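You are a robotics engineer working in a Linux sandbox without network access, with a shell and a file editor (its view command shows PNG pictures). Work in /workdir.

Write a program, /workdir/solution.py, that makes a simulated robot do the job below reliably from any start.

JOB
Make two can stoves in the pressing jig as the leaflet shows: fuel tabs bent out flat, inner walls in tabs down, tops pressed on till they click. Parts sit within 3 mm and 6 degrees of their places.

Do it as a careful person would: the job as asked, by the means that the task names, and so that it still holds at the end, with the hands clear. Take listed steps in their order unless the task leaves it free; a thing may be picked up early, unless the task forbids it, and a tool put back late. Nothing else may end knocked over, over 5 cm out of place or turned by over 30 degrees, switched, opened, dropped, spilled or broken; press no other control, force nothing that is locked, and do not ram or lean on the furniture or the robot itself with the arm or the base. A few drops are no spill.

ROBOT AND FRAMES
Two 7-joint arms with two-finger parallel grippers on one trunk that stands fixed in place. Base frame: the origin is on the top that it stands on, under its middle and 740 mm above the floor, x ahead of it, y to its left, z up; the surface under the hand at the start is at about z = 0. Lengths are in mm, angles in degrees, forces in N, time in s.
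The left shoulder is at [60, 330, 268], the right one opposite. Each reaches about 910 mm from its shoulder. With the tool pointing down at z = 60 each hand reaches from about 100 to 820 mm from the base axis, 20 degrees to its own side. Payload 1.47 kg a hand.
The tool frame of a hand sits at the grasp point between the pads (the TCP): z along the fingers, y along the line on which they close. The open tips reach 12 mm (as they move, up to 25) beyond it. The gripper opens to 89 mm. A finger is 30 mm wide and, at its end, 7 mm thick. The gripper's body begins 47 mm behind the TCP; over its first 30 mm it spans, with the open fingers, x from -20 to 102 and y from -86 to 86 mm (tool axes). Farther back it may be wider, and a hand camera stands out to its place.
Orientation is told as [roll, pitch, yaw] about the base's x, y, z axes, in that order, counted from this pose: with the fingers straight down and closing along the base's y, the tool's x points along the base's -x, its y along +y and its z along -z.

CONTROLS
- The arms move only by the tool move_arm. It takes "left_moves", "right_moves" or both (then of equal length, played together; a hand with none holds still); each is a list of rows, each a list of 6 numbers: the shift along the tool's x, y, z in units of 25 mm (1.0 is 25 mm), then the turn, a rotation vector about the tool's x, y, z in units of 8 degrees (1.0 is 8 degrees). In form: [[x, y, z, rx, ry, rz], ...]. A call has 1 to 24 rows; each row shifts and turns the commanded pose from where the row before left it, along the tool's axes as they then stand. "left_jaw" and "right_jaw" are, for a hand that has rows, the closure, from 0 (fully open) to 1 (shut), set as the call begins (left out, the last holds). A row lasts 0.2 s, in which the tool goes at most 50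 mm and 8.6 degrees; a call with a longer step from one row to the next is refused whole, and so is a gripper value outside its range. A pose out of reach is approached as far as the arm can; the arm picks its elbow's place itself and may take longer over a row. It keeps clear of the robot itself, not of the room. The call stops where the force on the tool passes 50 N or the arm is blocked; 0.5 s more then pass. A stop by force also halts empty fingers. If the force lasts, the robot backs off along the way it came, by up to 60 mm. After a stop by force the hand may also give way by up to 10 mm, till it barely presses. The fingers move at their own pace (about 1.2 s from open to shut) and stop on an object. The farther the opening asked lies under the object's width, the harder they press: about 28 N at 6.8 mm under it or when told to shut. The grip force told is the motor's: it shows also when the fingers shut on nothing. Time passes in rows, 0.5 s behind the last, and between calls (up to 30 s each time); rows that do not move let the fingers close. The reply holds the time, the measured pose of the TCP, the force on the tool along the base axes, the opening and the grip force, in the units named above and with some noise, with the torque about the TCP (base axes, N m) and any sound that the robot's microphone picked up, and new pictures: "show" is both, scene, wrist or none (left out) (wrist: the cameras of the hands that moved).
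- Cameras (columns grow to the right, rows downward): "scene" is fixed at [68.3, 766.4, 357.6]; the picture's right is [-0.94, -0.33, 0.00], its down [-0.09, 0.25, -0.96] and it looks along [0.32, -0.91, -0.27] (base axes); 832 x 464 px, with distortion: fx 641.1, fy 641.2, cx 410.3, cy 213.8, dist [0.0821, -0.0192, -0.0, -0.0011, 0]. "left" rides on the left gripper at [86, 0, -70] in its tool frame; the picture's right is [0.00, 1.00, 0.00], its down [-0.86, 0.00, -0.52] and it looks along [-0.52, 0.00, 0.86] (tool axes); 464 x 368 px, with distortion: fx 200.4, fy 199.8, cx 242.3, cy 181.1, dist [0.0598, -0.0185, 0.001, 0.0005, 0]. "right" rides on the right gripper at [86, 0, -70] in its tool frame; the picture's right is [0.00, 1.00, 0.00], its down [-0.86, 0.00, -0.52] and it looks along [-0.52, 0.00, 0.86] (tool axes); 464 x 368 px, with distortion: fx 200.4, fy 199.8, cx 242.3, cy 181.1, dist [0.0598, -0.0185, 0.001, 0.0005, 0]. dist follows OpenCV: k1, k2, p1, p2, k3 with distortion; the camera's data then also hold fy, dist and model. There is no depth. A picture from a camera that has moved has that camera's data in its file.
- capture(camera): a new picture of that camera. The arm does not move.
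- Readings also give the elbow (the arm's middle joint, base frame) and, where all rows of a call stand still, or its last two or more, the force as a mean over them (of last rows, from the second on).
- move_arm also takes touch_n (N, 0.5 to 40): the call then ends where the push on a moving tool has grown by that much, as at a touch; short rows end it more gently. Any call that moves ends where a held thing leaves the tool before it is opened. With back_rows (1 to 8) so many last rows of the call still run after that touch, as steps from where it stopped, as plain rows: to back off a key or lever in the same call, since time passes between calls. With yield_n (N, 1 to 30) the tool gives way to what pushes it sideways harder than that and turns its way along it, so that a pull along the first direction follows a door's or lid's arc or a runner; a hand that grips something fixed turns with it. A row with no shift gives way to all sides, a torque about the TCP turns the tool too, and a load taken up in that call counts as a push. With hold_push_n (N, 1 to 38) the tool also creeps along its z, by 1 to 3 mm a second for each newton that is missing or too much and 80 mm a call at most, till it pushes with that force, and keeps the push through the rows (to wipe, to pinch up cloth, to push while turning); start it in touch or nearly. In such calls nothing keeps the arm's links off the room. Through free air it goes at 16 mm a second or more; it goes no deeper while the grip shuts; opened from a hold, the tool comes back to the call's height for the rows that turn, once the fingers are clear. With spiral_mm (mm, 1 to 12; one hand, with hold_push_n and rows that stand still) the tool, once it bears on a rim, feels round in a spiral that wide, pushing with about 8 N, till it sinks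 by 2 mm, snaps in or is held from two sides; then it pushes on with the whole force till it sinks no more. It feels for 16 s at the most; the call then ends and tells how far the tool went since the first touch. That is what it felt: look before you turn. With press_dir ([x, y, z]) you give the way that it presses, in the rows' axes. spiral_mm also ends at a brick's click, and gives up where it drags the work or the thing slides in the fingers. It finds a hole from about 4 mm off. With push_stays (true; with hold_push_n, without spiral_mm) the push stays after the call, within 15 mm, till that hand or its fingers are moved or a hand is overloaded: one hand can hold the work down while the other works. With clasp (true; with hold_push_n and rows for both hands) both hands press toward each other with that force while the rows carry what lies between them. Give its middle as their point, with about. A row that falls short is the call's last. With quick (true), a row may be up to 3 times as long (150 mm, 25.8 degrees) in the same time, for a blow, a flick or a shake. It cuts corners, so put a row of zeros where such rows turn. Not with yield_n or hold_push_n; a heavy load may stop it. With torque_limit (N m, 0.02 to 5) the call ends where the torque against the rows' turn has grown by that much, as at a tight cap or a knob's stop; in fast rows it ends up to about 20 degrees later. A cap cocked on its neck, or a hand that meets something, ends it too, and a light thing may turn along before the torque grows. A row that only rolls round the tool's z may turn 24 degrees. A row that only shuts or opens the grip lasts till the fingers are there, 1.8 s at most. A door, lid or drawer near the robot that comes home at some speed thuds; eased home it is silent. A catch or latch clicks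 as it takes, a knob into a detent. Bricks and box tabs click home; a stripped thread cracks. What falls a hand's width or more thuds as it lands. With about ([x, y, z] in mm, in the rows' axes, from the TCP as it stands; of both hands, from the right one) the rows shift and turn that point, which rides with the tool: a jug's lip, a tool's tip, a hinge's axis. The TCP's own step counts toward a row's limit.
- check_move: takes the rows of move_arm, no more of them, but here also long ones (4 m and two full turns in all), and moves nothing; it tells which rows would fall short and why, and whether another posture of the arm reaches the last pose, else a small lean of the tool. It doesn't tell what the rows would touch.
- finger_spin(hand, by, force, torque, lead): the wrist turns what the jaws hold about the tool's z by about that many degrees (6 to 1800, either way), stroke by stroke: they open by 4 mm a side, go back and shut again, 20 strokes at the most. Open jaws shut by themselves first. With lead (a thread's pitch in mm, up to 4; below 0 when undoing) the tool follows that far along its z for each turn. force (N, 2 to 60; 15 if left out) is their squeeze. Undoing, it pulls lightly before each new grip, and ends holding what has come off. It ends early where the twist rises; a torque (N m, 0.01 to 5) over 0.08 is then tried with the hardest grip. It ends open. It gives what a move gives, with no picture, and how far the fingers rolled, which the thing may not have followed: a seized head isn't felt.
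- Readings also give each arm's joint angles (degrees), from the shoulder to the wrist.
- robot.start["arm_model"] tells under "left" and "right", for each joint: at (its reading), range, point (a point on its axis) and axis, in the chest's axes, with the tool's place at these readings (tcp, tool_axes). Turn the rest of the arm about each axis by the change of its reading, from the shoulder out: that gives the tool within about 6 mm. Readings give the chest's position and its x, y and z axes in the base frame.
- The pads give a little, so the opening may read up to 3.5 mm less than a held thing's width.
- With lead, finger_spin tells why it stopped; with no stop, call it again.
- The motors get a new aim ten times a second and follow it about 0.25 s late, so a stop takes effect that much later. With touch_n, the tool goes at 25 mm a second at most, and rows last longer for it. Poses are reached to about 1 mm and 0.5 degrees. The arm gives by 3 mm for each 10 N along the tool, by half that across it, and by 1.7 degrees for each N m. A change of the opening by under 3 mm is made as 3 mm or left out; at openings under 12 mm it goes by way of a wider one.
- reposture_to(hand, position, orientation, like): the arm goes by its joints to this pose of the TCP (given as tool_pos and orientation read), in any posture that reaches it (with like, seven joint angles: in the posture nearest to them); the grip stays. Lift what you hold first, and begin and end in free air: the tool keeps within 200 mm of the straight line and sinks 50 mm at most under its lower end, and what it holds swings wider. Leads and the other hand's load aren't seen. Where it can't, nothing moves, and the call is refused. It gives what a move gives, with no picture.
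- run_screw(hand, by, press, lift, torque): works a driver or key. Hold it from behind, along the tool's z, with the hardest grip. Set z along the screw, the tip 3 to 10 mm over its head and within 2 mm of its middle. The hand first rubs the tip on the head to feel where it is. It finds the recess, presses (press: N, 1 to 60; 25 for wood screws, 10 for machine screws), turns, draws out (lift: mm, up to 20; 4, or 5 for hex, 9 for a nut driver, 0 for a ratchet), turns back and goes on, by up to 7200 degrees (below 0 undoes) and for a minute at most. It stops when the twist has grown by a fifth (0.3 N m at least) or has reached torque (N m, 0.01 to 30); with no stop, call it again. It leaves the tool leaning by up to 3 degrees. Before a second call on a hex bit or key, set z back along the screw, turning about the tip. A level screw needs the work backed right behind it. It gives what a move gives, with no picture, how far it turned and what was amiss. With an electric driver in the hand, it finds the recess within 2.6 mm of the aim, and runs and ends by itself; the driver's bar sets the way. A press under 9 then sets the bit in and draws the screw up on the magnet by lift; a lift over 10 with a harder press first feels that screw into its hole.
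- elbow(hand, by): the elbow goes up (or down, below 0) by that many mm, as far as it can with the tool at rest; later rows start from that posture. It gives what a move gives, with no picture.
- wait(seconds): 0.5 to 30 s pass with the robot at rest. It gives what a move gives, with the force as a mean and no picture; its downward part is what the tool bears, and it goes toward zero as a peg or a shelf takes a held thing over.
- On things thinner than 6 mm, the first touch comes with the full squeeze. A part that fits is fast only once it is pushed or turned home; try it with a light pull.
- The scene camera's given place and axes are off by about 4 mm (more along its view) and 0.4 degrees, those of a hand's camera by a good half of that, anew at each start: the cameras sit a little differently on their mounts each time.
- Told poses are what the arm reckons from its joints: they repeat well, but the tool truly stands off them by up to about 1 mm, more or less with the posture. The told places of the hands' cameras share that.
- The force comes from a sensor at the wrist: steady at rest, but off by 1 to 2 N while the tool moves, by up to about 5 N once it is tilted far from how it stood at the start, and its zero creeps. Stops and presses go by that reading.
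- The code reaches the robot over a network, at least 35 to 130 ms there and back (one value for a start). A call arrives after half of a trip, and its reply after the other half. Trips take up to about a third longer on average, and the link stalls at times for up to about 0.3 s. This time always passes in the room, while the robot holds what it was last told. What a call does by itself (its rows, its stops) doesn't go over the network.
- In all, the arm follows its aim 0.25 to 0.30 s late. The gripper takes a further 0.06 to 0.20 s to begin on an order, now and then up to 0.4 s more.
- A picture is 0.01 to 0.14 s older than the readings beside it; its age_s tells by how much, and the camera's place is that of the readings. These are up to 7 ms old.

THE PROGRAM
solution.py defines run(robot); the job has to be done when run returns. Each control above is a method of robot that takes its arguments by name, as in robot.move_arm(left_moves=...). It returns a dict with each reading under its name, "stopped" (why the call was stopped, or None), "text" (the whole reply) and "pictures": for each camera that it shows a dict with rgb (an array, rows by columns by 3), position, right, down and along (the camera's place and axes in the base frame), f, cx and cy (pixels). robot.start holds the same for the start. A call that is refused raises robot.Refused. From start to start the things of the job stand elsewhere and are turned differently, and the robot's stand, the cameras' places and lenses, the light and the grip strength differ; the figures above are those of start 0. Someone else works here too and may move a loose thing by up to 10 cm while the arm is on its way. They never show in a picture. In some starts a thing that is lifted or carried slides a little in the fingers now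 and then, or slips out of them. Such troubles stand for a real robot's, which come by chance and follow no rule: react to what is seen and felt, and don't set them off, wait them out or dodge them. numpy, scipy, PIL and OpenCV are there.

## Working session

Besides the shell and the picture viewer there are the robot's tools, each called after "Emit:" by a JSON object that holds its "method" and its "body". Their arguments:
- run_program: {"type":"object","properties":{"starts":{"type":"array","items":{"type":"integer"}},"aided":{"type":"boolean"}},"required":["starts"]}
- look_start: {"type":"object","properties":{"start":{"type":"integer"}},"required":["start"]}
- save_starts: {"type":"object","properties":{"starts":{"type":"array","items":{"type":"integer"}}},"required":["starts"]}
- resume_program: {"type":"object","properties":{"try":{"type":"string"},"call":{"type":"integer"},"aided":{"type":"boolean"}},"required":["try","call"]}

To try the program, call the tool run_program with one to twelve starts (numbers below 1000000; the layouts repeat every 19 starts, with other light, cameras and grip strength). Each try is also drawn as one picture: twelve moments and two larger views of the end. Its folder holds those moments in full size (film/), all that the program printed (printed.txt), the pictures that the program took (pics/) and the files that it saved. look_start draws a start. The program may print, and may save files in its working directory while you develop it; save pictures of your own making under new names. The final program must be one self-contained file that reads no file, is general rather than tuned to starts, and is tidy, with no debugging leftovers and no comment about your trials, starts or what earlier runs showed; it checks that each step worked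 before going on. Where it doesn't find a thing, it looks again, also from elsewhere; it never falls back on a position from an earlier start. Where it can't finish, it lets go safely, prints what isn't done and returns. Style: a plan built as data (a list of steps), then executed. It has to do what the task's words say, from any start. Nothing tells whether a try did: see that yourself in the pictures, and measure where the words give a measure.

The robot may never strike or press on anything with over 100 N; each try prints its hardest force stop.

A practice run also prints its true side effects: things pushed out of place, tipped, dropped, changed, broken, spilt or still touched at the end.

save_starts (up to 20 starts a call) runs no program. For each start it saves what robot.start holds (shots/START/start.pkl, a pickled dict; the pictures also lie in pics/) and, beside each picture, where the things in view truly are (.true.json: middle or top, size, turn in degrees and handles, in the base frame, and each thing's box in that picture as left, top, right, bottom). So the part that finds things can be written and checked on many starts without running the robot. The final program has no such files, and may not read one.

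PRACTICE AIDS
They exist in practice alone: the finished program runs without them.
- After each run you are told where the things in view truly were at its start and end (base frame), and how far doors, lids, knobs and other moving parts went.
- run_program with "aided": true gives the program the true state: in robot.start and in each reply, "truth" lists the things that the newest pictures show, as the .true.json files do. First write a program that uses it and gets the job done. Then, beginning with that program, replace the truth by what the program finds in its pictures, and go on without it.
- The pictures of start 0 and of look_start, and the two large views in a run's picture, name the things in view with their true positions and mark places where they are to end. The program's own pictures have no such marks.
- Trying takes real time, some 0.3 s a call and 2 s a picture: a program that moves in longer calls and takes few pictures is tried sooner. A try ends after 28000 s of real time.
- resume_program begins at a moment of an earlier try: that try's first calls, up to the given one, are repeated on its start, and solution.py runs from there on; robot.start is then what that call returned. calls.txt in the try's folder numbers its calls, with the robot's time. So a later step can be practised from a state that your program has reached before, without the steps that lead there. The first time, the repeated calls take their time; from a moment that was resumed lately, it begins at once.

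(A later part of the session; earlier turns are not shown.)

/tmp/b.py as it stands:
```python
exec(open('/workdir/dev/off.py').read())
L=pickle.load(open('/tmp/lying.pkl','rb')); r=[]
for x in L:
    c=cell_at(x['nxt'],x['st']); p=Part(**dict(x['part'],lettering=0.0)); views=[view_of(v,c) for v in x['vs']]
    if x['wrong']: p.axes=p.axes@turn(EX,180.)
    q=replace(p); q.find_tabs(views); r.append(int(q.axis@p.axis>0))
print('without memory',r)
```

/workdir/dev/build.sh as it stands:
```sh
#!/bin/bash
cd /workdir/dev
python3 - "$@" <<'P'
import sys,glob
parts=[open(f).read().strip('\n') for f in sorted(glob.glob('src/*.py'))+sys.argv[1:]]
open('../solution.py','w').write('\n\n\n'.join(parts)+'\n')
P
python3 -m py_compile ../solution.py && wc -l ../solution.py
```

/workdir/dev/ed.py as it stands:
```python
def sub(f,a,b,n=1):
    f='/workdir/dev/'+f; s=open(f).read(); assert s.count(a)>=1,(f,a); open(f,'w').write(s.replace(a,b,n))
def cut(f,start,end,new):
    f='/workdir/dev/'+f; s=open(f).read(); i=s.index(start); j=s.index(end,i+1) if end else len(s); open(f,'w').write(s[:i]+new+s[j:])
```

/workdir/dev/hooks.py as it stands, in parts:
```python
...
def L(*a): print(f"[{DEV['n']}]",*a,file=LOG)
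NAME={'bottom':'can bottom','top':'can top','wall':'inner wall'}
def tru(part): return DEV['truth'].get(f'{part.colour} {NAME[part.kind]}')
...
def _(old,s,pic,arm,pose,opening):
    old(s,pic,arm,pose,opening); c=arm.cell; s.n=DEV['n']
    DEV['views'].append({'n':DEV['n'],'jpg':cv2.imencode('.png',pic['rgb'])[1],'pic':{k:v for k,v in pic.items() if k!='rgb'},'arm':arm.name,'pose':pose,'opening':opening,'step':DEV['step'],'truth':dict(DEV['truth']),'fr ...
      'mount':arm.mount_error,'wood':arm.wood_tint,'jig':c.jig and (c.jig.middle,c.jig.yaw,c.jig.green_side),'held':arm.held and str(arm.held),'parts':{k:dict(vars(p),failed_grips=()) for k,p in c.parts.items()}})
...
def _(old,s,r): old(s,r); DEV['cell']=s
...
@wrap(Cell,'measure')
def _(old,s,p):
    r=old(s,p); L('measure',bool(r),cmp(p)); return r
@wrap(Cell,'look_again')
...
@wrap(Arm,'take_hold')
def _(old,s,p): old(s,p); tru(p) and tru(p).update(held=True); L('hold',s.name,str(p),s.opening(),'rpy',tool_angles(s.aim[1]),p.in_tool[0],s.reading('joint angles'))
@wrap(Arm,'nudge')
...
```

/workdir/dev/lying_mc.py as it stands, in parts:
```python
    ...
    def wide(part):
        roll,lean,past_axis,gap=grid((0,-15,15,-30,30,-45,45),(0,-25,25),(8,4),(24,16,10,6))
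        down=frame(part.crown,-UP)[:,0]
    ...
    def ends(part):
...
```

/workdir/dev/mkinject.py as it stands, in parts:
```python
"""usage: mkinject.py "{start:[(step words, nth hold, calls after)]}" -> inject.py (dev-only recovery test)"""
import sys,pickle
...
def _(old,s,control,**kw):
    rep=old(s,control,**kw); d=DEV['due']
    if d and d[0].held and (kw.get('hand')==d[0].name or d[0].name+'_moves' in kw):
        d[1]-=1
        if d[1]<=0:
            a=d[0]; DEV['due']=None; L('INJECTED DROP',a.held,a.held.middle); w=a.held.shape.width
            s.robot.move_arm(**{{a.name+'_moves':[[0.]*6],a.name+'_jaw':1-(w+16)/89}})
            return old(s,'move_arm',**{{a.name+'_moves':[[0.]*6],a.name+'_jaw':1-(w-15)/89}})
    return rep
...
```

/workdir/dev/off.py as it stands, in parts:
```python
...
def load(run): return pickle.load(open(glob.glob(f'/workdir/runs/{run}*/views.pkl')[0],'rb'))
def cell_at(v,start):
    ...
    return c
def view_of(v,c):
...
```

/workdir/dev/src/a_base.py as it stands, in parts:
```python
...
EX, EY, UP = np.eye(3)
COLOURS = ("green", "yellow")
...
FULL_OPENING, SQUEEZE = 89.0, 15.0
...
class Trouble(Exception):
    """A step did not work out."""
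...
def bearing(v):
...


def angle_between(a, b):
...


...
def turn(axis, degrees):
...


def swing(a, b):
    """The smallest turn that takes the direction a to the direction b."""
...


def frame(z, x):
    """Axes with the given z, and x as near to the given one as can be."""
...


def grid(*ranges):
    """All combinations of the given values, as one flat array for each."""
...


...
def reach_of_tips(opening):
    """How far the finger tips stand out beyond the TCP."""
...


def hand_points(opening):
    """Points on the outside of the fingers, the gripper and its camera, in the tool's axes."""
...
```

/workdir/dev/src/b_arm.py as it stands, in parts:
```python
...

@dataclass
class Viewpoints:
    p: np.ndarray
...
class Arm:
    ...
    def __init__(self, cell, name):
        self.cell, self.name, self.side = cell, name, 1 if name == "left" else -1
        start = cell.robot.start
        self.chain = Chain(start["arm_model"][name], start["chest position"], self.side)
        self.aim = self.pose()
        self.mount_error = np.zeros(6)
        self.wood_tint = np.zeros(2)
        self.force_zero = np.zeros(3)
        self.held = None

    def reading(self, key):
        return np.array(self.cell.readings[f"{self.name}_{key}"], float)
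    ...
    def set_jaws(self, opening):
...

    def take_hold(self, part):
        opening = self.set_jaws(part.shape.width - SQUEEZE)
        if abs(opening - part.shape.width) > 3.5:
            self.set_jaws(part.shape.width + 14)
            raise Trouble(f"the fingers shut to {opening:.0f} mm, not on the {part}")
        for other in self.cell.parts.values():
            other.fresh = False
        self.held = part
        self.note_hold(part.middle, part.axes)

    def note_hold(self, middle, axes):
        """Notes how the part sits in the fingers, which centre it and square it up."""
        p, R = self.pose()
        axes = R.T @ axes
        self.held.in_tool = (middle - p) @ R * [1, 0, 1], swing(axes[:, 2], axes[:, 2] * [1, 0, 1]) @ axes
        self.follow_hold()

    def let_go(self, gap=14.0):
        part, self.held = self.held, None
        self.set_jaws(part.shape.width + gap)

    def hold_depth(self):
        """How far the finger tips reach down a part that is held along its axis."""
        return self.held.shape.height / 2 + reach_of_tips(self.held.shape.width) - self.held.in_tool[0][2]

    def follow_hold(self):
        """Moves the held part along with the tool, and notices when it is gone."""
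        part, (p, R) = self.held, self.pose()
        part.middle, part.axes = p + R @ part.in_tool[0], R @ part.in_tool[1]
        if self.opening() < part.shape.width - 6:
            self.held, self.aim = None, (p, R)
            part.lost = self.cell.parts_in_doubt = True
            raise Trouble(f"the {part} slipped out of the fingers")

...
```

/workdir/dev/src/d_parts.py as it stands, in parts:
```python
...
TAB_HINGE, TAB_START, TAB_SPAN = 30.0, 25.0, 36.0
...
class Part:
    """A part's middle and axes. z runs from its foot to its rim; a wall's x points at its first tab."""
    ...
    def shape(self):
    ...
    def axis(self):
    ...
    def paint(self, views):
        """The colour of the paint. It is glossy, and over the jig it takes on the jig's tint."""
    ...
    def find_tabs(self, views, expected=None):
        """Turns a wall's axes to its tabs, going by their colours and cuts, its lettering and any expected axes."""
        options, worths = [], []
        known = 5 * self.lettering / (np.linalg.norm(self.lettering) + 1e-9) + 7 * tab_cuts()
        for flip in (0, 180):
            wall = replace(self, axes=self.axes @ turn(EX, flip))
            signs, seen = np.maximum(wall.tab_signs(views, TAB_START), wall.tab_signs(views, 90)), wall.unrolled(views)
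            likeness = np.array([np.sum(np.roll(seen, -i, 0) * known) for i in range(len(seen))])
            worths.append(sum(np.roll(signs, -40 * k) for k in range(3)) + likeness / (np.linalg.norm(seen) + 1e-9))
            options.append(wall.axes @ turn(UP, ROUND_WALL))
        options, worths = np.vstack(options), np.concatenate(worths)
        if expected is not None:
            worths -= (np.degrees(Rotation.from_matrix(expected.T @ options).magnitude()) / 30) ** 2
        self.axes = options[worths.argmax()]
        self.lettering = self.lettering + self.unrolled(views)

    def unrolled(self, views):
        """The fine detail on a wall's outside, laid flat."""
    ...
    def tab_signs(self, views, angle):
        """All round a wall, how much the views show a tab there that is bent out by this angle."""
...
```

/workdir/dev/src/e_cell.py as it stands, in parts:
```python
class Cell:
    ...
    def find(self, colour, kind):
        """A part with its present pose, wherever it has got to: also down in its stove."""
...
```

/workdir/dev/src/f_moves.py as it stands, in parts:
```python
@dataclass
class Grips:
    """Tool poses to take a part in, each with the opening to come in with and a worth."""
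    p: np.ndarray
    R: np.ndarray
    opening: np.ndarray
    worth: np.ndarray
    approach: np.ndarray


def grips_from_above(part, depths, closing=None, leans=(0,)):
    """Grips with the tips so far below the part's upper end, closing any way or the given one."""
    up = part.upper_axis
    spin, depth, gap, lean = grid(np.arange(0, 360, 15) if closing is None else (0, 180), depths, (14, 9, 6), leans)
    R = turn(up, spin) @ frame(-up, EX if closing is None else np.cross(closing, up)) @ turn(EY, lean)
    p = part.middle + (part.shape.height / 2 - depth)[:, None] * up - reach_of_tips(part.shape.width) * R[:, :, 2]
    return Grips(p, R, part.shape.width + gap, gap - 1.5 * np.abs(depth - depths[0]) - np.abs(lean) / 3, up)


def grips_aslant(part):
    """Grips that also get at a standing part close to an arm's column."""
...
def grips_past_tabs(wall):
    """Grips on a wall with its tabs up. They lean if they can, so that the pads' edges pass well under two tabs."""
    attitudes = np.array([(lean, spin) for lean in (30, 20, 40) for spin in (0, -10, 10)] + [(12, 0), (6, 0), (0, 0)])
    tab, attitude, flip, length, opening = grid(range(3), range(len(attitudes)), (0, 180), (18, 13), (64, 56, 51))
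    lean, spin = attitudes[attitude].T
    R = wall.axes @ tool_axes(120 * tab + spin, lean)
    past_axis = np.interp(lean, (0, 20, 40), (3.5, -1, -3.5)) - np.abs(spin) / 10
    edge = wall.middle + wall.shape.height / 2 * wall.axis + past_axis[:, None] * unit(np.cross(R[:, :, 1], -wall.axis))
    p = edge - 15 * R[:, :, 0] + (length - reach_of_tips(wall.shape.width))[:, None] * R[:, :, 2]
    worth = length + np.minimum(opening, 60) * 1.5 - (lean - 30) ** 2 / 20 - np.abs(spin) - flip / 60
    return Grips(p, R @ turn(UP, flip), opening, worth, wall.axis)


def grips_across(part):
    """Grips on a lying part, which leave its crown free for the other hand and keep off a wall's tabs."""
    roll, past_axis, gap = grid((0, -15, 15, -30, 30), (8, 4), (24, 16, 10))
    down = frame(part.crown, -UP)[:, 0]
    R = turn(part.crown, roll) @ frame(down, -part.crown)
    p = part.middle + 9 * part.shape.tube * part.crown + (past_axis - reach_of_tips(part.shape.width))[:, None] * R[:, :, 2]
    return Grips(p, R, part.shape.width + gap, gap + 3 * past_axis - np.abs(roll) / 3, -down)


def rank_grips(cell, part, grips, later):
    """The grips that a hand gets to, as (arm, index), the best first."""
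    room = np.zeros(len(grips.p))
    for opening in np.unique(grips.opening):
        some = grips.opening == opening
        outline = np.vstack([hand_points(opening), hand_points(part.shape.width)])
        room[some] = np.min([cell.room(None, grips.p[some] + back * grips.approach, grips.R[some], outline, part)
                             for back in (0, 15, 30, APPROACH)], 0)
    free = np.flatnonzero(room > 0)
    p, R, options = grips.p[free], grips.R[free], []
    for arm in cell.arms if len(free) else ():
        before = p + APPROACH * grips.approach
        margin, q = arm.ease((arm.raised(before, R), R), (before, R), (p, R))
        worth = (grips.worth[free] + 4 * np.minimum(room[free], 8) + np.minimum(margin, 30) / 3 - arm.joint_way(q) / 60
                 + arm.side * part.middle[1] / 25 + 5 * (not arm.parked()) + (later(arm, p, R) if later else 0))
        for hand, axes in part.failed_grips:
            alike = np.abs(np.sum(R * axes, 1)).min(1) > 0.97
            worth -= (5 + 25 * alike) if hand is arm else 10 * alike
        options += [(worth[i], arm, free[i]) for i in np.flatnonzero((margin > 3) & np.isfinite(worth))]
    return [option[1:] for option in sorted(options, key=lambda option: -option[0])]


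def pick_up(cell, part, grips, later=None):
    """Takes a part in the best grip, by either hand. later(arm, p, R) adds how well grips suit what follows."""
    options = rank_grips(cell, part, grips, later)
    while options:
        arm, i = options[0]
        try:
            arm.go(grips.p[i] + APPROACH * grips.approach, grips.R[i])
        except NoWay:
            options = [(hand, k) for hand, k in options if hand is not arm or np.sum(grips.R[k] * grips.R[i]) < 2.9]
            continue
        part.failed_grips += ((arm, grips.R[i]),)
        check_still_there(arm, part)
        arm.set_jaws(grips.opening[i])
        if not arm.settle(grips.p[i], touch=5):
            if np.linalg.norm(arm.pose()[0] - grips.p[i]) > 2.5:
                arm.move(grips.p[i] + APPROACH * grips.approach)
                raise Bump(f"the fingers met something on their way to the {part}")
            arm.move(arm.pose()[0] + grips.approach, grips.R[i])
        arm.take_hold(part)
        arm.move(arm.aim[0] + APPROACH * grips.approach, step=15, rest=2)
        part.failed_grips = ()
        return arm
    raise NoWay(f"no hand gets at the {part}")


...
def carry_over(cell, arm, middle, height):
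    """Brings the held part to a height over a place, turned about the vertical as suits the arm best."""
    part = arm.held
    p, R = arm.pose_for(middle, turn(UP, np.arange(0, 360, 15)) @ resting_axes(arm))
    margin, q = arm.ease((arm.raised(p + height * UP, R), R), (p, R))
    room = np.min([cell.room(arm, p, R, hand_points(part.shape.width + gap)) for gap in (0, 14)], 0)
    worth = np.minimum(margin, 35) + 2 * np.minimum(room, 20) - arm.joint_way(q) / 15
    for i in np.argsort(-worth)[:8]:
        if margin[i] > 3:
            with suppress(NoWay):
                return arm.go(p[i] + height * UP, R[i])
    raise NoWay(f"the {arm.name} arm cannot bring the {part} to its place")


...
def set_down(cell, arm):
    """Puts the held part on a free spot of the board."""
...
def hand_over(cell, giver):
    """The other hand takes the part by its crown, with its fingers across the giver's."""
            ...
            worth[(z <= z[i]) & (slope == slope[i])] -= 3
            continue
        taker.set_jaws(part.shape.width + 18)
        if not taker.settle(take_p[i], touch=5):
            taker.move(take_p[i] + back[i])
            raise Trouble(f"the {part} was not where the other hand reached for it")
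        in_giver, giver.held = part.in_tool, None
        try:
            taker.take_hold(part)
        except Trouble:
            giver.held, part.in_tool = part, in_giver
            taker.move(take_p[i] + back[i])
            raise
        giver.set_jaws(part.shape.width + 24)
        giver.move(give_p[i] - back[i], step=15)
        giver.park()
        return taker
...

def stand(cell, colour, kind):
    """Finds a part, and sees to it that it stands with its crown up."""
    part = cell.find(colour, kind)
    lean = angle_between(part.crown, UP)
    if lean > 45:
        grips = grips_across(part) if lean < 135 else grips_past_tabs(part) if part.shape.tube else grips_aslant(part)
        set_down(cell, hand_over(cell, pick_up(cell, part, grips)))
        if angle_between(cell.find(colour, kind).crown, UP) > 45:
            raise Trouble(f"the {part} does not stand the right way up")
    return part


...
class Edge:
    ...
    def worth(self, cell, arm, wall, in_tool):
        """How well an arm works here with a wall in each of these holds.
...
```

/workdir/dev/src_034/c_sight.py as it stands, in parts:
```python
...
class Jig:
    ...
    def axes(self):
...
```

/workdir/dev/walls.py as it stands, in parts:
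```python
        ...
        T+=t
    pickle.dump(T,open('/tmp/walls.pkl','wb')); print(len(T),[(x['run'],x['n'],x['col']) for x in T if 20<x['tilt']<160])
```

```bash
cd /workdir/dev && python3 - <<'E'
from ed import *
f='src/d_parts.py'
sub(f,'''            signs, seen = np.maximum(wall.tab_signs(views, TAB_START), wall.tab_signs(views, 90)), wall.unrolled(views)
            likeness = np.array([np.sum(np.roll(seen, -i, 0) * known) for i in range(len(seen))])
            worths.append(sum(np.roll(signs, -40 * k) for k in range(3)) + likeness / (np.linalg.norm(seen) + 1e-9))
''','''            signs = np.maximum(wall.tab_signs(views, TAB_START), wall.tab_signs(views, 90)) * abs(self.axis[2])
            seen = wall.unrolled(views)
            likeness = np.array([np.sum(np.roll(seen, -i, 0) * known) for i in range(len(seen))])
            worths.append(sum(np.roll(signs, -40 * k) for k in range(3)) + likeness / (np.linalg.norm(seen) + 1e-9))
''')
sub(f,'''        """Turns a wall's axes to its tabs, going by their colours and cuts, its lettering and any expected axes."""''',
'''        """Turns a wall's axes to its tabs, going by their cuts, its lettering and any expected axes.

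        The tabs' own colours count as far as the wall stands upright.
        """''')
f='src/f_moves.py'
cut(f,'class Grips','def grips_from_above','''class Grips:
    """Tool poses to take a part in where it is span wide, each with a gap to come in with and a worth."""
    p: np.ndarray
    R: np.ndarray
    span: float
    gap: np.ndarray
    worth: np.ndarray
    approach: np.ndarray


''')
sub(f,'return Grips(p, R, part.shape.width + gap, gap - 1.5','return Grips(p, R, part.shape.width, gap, gap - 1.5')
sub(f,'tab, attitude, flip, length, opening = grid(range(3), range(len(attitudes)), (0, 180), (18, 13), (64, 56, 51))','tab, attitude, flip, length, gap = grid(range(3), range(len(attitudes)), (0, 180), (18, 13), (21, 13, 8))')
sub(f,'length + np.minimum(opening, 60) * 1.5','length + np.minimum(gap, 17) * 1.5')
sub(f,'return Grips(p, R @ turn(UP, flip), opening, worth','return Grips(p, R @ turn(UP, flip), wall.shape.width, gap, worth')
sub(f,'''    return Grips(p, R, part.shape.width + gap, gap + 3 * past_axis - np.abs(roll) / 3, -down)
''','''    return Grips(p, R, part.shape.width, gap, gap + 3 * past_axis - np.abs(roll) / 3, -down)


def grips_endwise(part):
    """Grips on a lying part by its two ends."""
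    roll, flip, past_axis, gap = grid((0, -20, 20, -40, 40), (0, 180), (4, 0), (14, 8))
    down = frame(part.crown, -UP)[:, 0]
    R = turn(part.crown, roll) @ frame(down, np.cross(part.crown, down)) @ turn(UP, flip)
    p = part.middle + (past_axis - reach_of_tips(part.shape.height))[:, None] * R[:, :, 2]
    return Grips(p, R, part.shape.height, gap, gap + past_axis - np.abs(roll) / 3, -down)
''')
sub(f,'''    for opening in np.unique(grips.opening):
        some = grips.opening == opening
        outline = np.vstack([hand_points(opening), hand_points(part.shape.width)])''','''    for gap in np.unique(grips.gap):
        some = grips.gap == gap
        outline = np.vstack([hand_points(grips.span + gap), hand_points(grips.span)])''')
sub(f,'arm.set_jaws(grips.opening[i])','arm.set_jaws(grips.span + grips.gap[i])')
sub(f,'        arm.take_hold(part)\n','        arm.take_hold(part, grips.span)\n')
sub(f,'taker.take_hold(part)','taker.take_hold(part, part.shape.width)')
sub(f,'hand_points(part.shape.width + gap)) for gap in (0, 14)','hand_points(arm.span + gap)) for gap in (0, 14)')
cut(f,'def stand(cell','@dataclass\nclass Edge','''def take_to_turn(cell, part):
    """Takes a lying or upturned part so that its crown is free. One that lies in a narrow place is moved first."""
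    if angle_between(part.crown, UP) > 135:
        return pick_up(cell, part, grips_past_tabs(part) if part.shape.tube else grips_aslant(part))
    with suppress(NoWay):
        return pick_up(cell, part, grips_across(part))
    set_down(cell, pick_up(cell, part, grips_endwise(part)))
    raise Trouble(f"the {part} lay in a narrow place and had to be moved")


def stand(cell, colour, kind):
    """Finds a part, and sees to it that it stands with its crown up."""
    part = cell.find(colour, kind)
    if angle_between(part.crown, UP) > 45:
        set_down(cell, hand_over(cell, take_to_turn(cell, part)))
        if angle_between(cell.find(colour, kind).crown, UP) > 45:
            raise Trouble(f"the {part} does not stand the right way up")
    return part


''')
f='src/b_arm.py'
sub(f,'        self.held = None\n\n    def reading','        self.held, self.span = None, 0.0\n\n    def reading')
cut(f,'    def take_hold(self','        for other in self.cell.parts','''    def take_hold(self, part, span):
        """Shuts the fingers on a part where it is span wide."""
        opening = self.set_jaws(span - SQUEEZE)
        if abs(opening - span) > 3.5:
            self.set_jaws(span + 14)
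            raise Trouble(f"the fingers shut to {opening:.0f} mm, not on the {part}")
''')
sub(f,'        self.held = part\n','        self.held, self.span = part, span\n')
sub(f,'''        self.held.in_tool = (middle - p) @ R * [1, 0, 1], swing(axes[:, 2], axes[:, 2] * [1, 0, 1]) @ axes
''','''        square = axes[:, 2] * ([1, 0, 1] if self.span == self.held.shape.width else EY)
        self.held.in_tool = (middle - p) @ R * [1, 0, 1], swing(axes[:, 2], square) @ axes
''')
cut(f,'    def let_go(self','    def hold_depth','''    def let_go(self):
        self.held = None
        self.set_jaws(self.span + 14)

''')
sub(f,'reach_of_tips(self.held.shape.width) - self.held.in_tool','reach_of_tips(self.span) - self.held.in_tool')
sub(f,'if self.opening() < part.shape.width - 6:','if self.opening() < self.span - 6:')
sub('hooks.py',"def _(old,s,p): old(s,p); tru(p)","def _(old,s,p,w): old(s,p,w); tru(p)")
sub('mkinject.py',"def _(old,s,p):\n    old(s,p); w=","def _(old,s,p,sp):\n    old(s,p,sp); w=")
sub('mkinject.py',"w=a.held.shape.width","w=a.span")
E
python3 /tmp/b.py; python3 walls.py >/dev/null; cat > /tmp/a.py <<'E'
exec(open('/workdir/dev/off.py').read())
T=pickle.load(open('/tmp/walls.pkl','rb'))
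R=[]
for run in sorted({x['run'] for x in T}):
    for col in COLOURS:
        S=[x for x in T if x['run']==run and x['col']==col]; let=0.0
        for k,x in enumerate(S):
            c=cell_at(x['nxt'],x['st']); views=[view_of(v,c) for v in x['vs']]; p=Part(**dict(x['part'],lettering=0.0)); lying=60<x['tilt']<120
            if not lying and (p.axis[2]>0)!=(x['tilt']<60): p=replace(p,axes=p.axes@turn(EX,180.))
            if lying and run in('033_start4','033_start6','034_start8'): p=replace(p,axes=p.axes@turn(EX,180.))
            t=x['vs'][-1]['truth'][col+' inner wall']
            az=lambda q:(bearing(q.axes[:,0])-t['yaw']+98.6*np.sign(q.axis[2])+60)%120-60
            a=replace(p,lettering=let); a.find_tabs(views)
            ok=a.axis@p.axis>0
            if ok: let=a.lettering
            if not ok or p.paint(views)!=col: print(run,x['n'],col,x['tilt'],ok,p.paint(views))
            if x['tilt'] in(0,180) and ok: R.append((x['tilt'],az(p),az(a),run in('033_start4','033_start6','034_start8')))
R=np.array(R); R=R[R[:,3]==0]; print(len(T))
for t in (0,180):
    s=R[R[:,0]==t]; print(t,len(s),'az run',np.percentile(abs(s[:,1]),[50,90,100]),'new',np.percentile(abs(s[:,2]),[50,90,100]))
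E
python3 /tmp/a.py; rm /tmp/walls.pkl
```

```text
without memory [1, 1, 1, 1, 1, 0, 1, 1, 1, 1, 1, 1, 1, 1, 1, 1, 1, 1]
471
0 105 az run [1.3 1.7 6.7] new [1.3 1.7 3.7]
180 285 az run [1.6 3.4 6.5] new [1.2 2.6 4.4]
```

```bash
cd /workdir/dev && python3 mkinject.py "{4:[('turn the green',1,2),('turn the yellow',1,3)],8:[('tab 1 of the yellow',1,2),('yellow top on',1,2)],7:[('turn the yellow',1,2),('put the yellow wall',1,3)],0:[('turn the green',1,4),('tab 2 of the yellow',1,4)],3:[('yellow bottom in',1,2),('tab 1 of the green',1,4)],5:[('turn the green',2,1),('green top on',1,4)],10:[('turn the yellow',2,1),('put the green wall',1,3)],13:[('green bottom in',1,2),('yellow top on',1,3)]}" && ./build.sh hooks.py inject.py
```

```text
1861 ../solution.py
```

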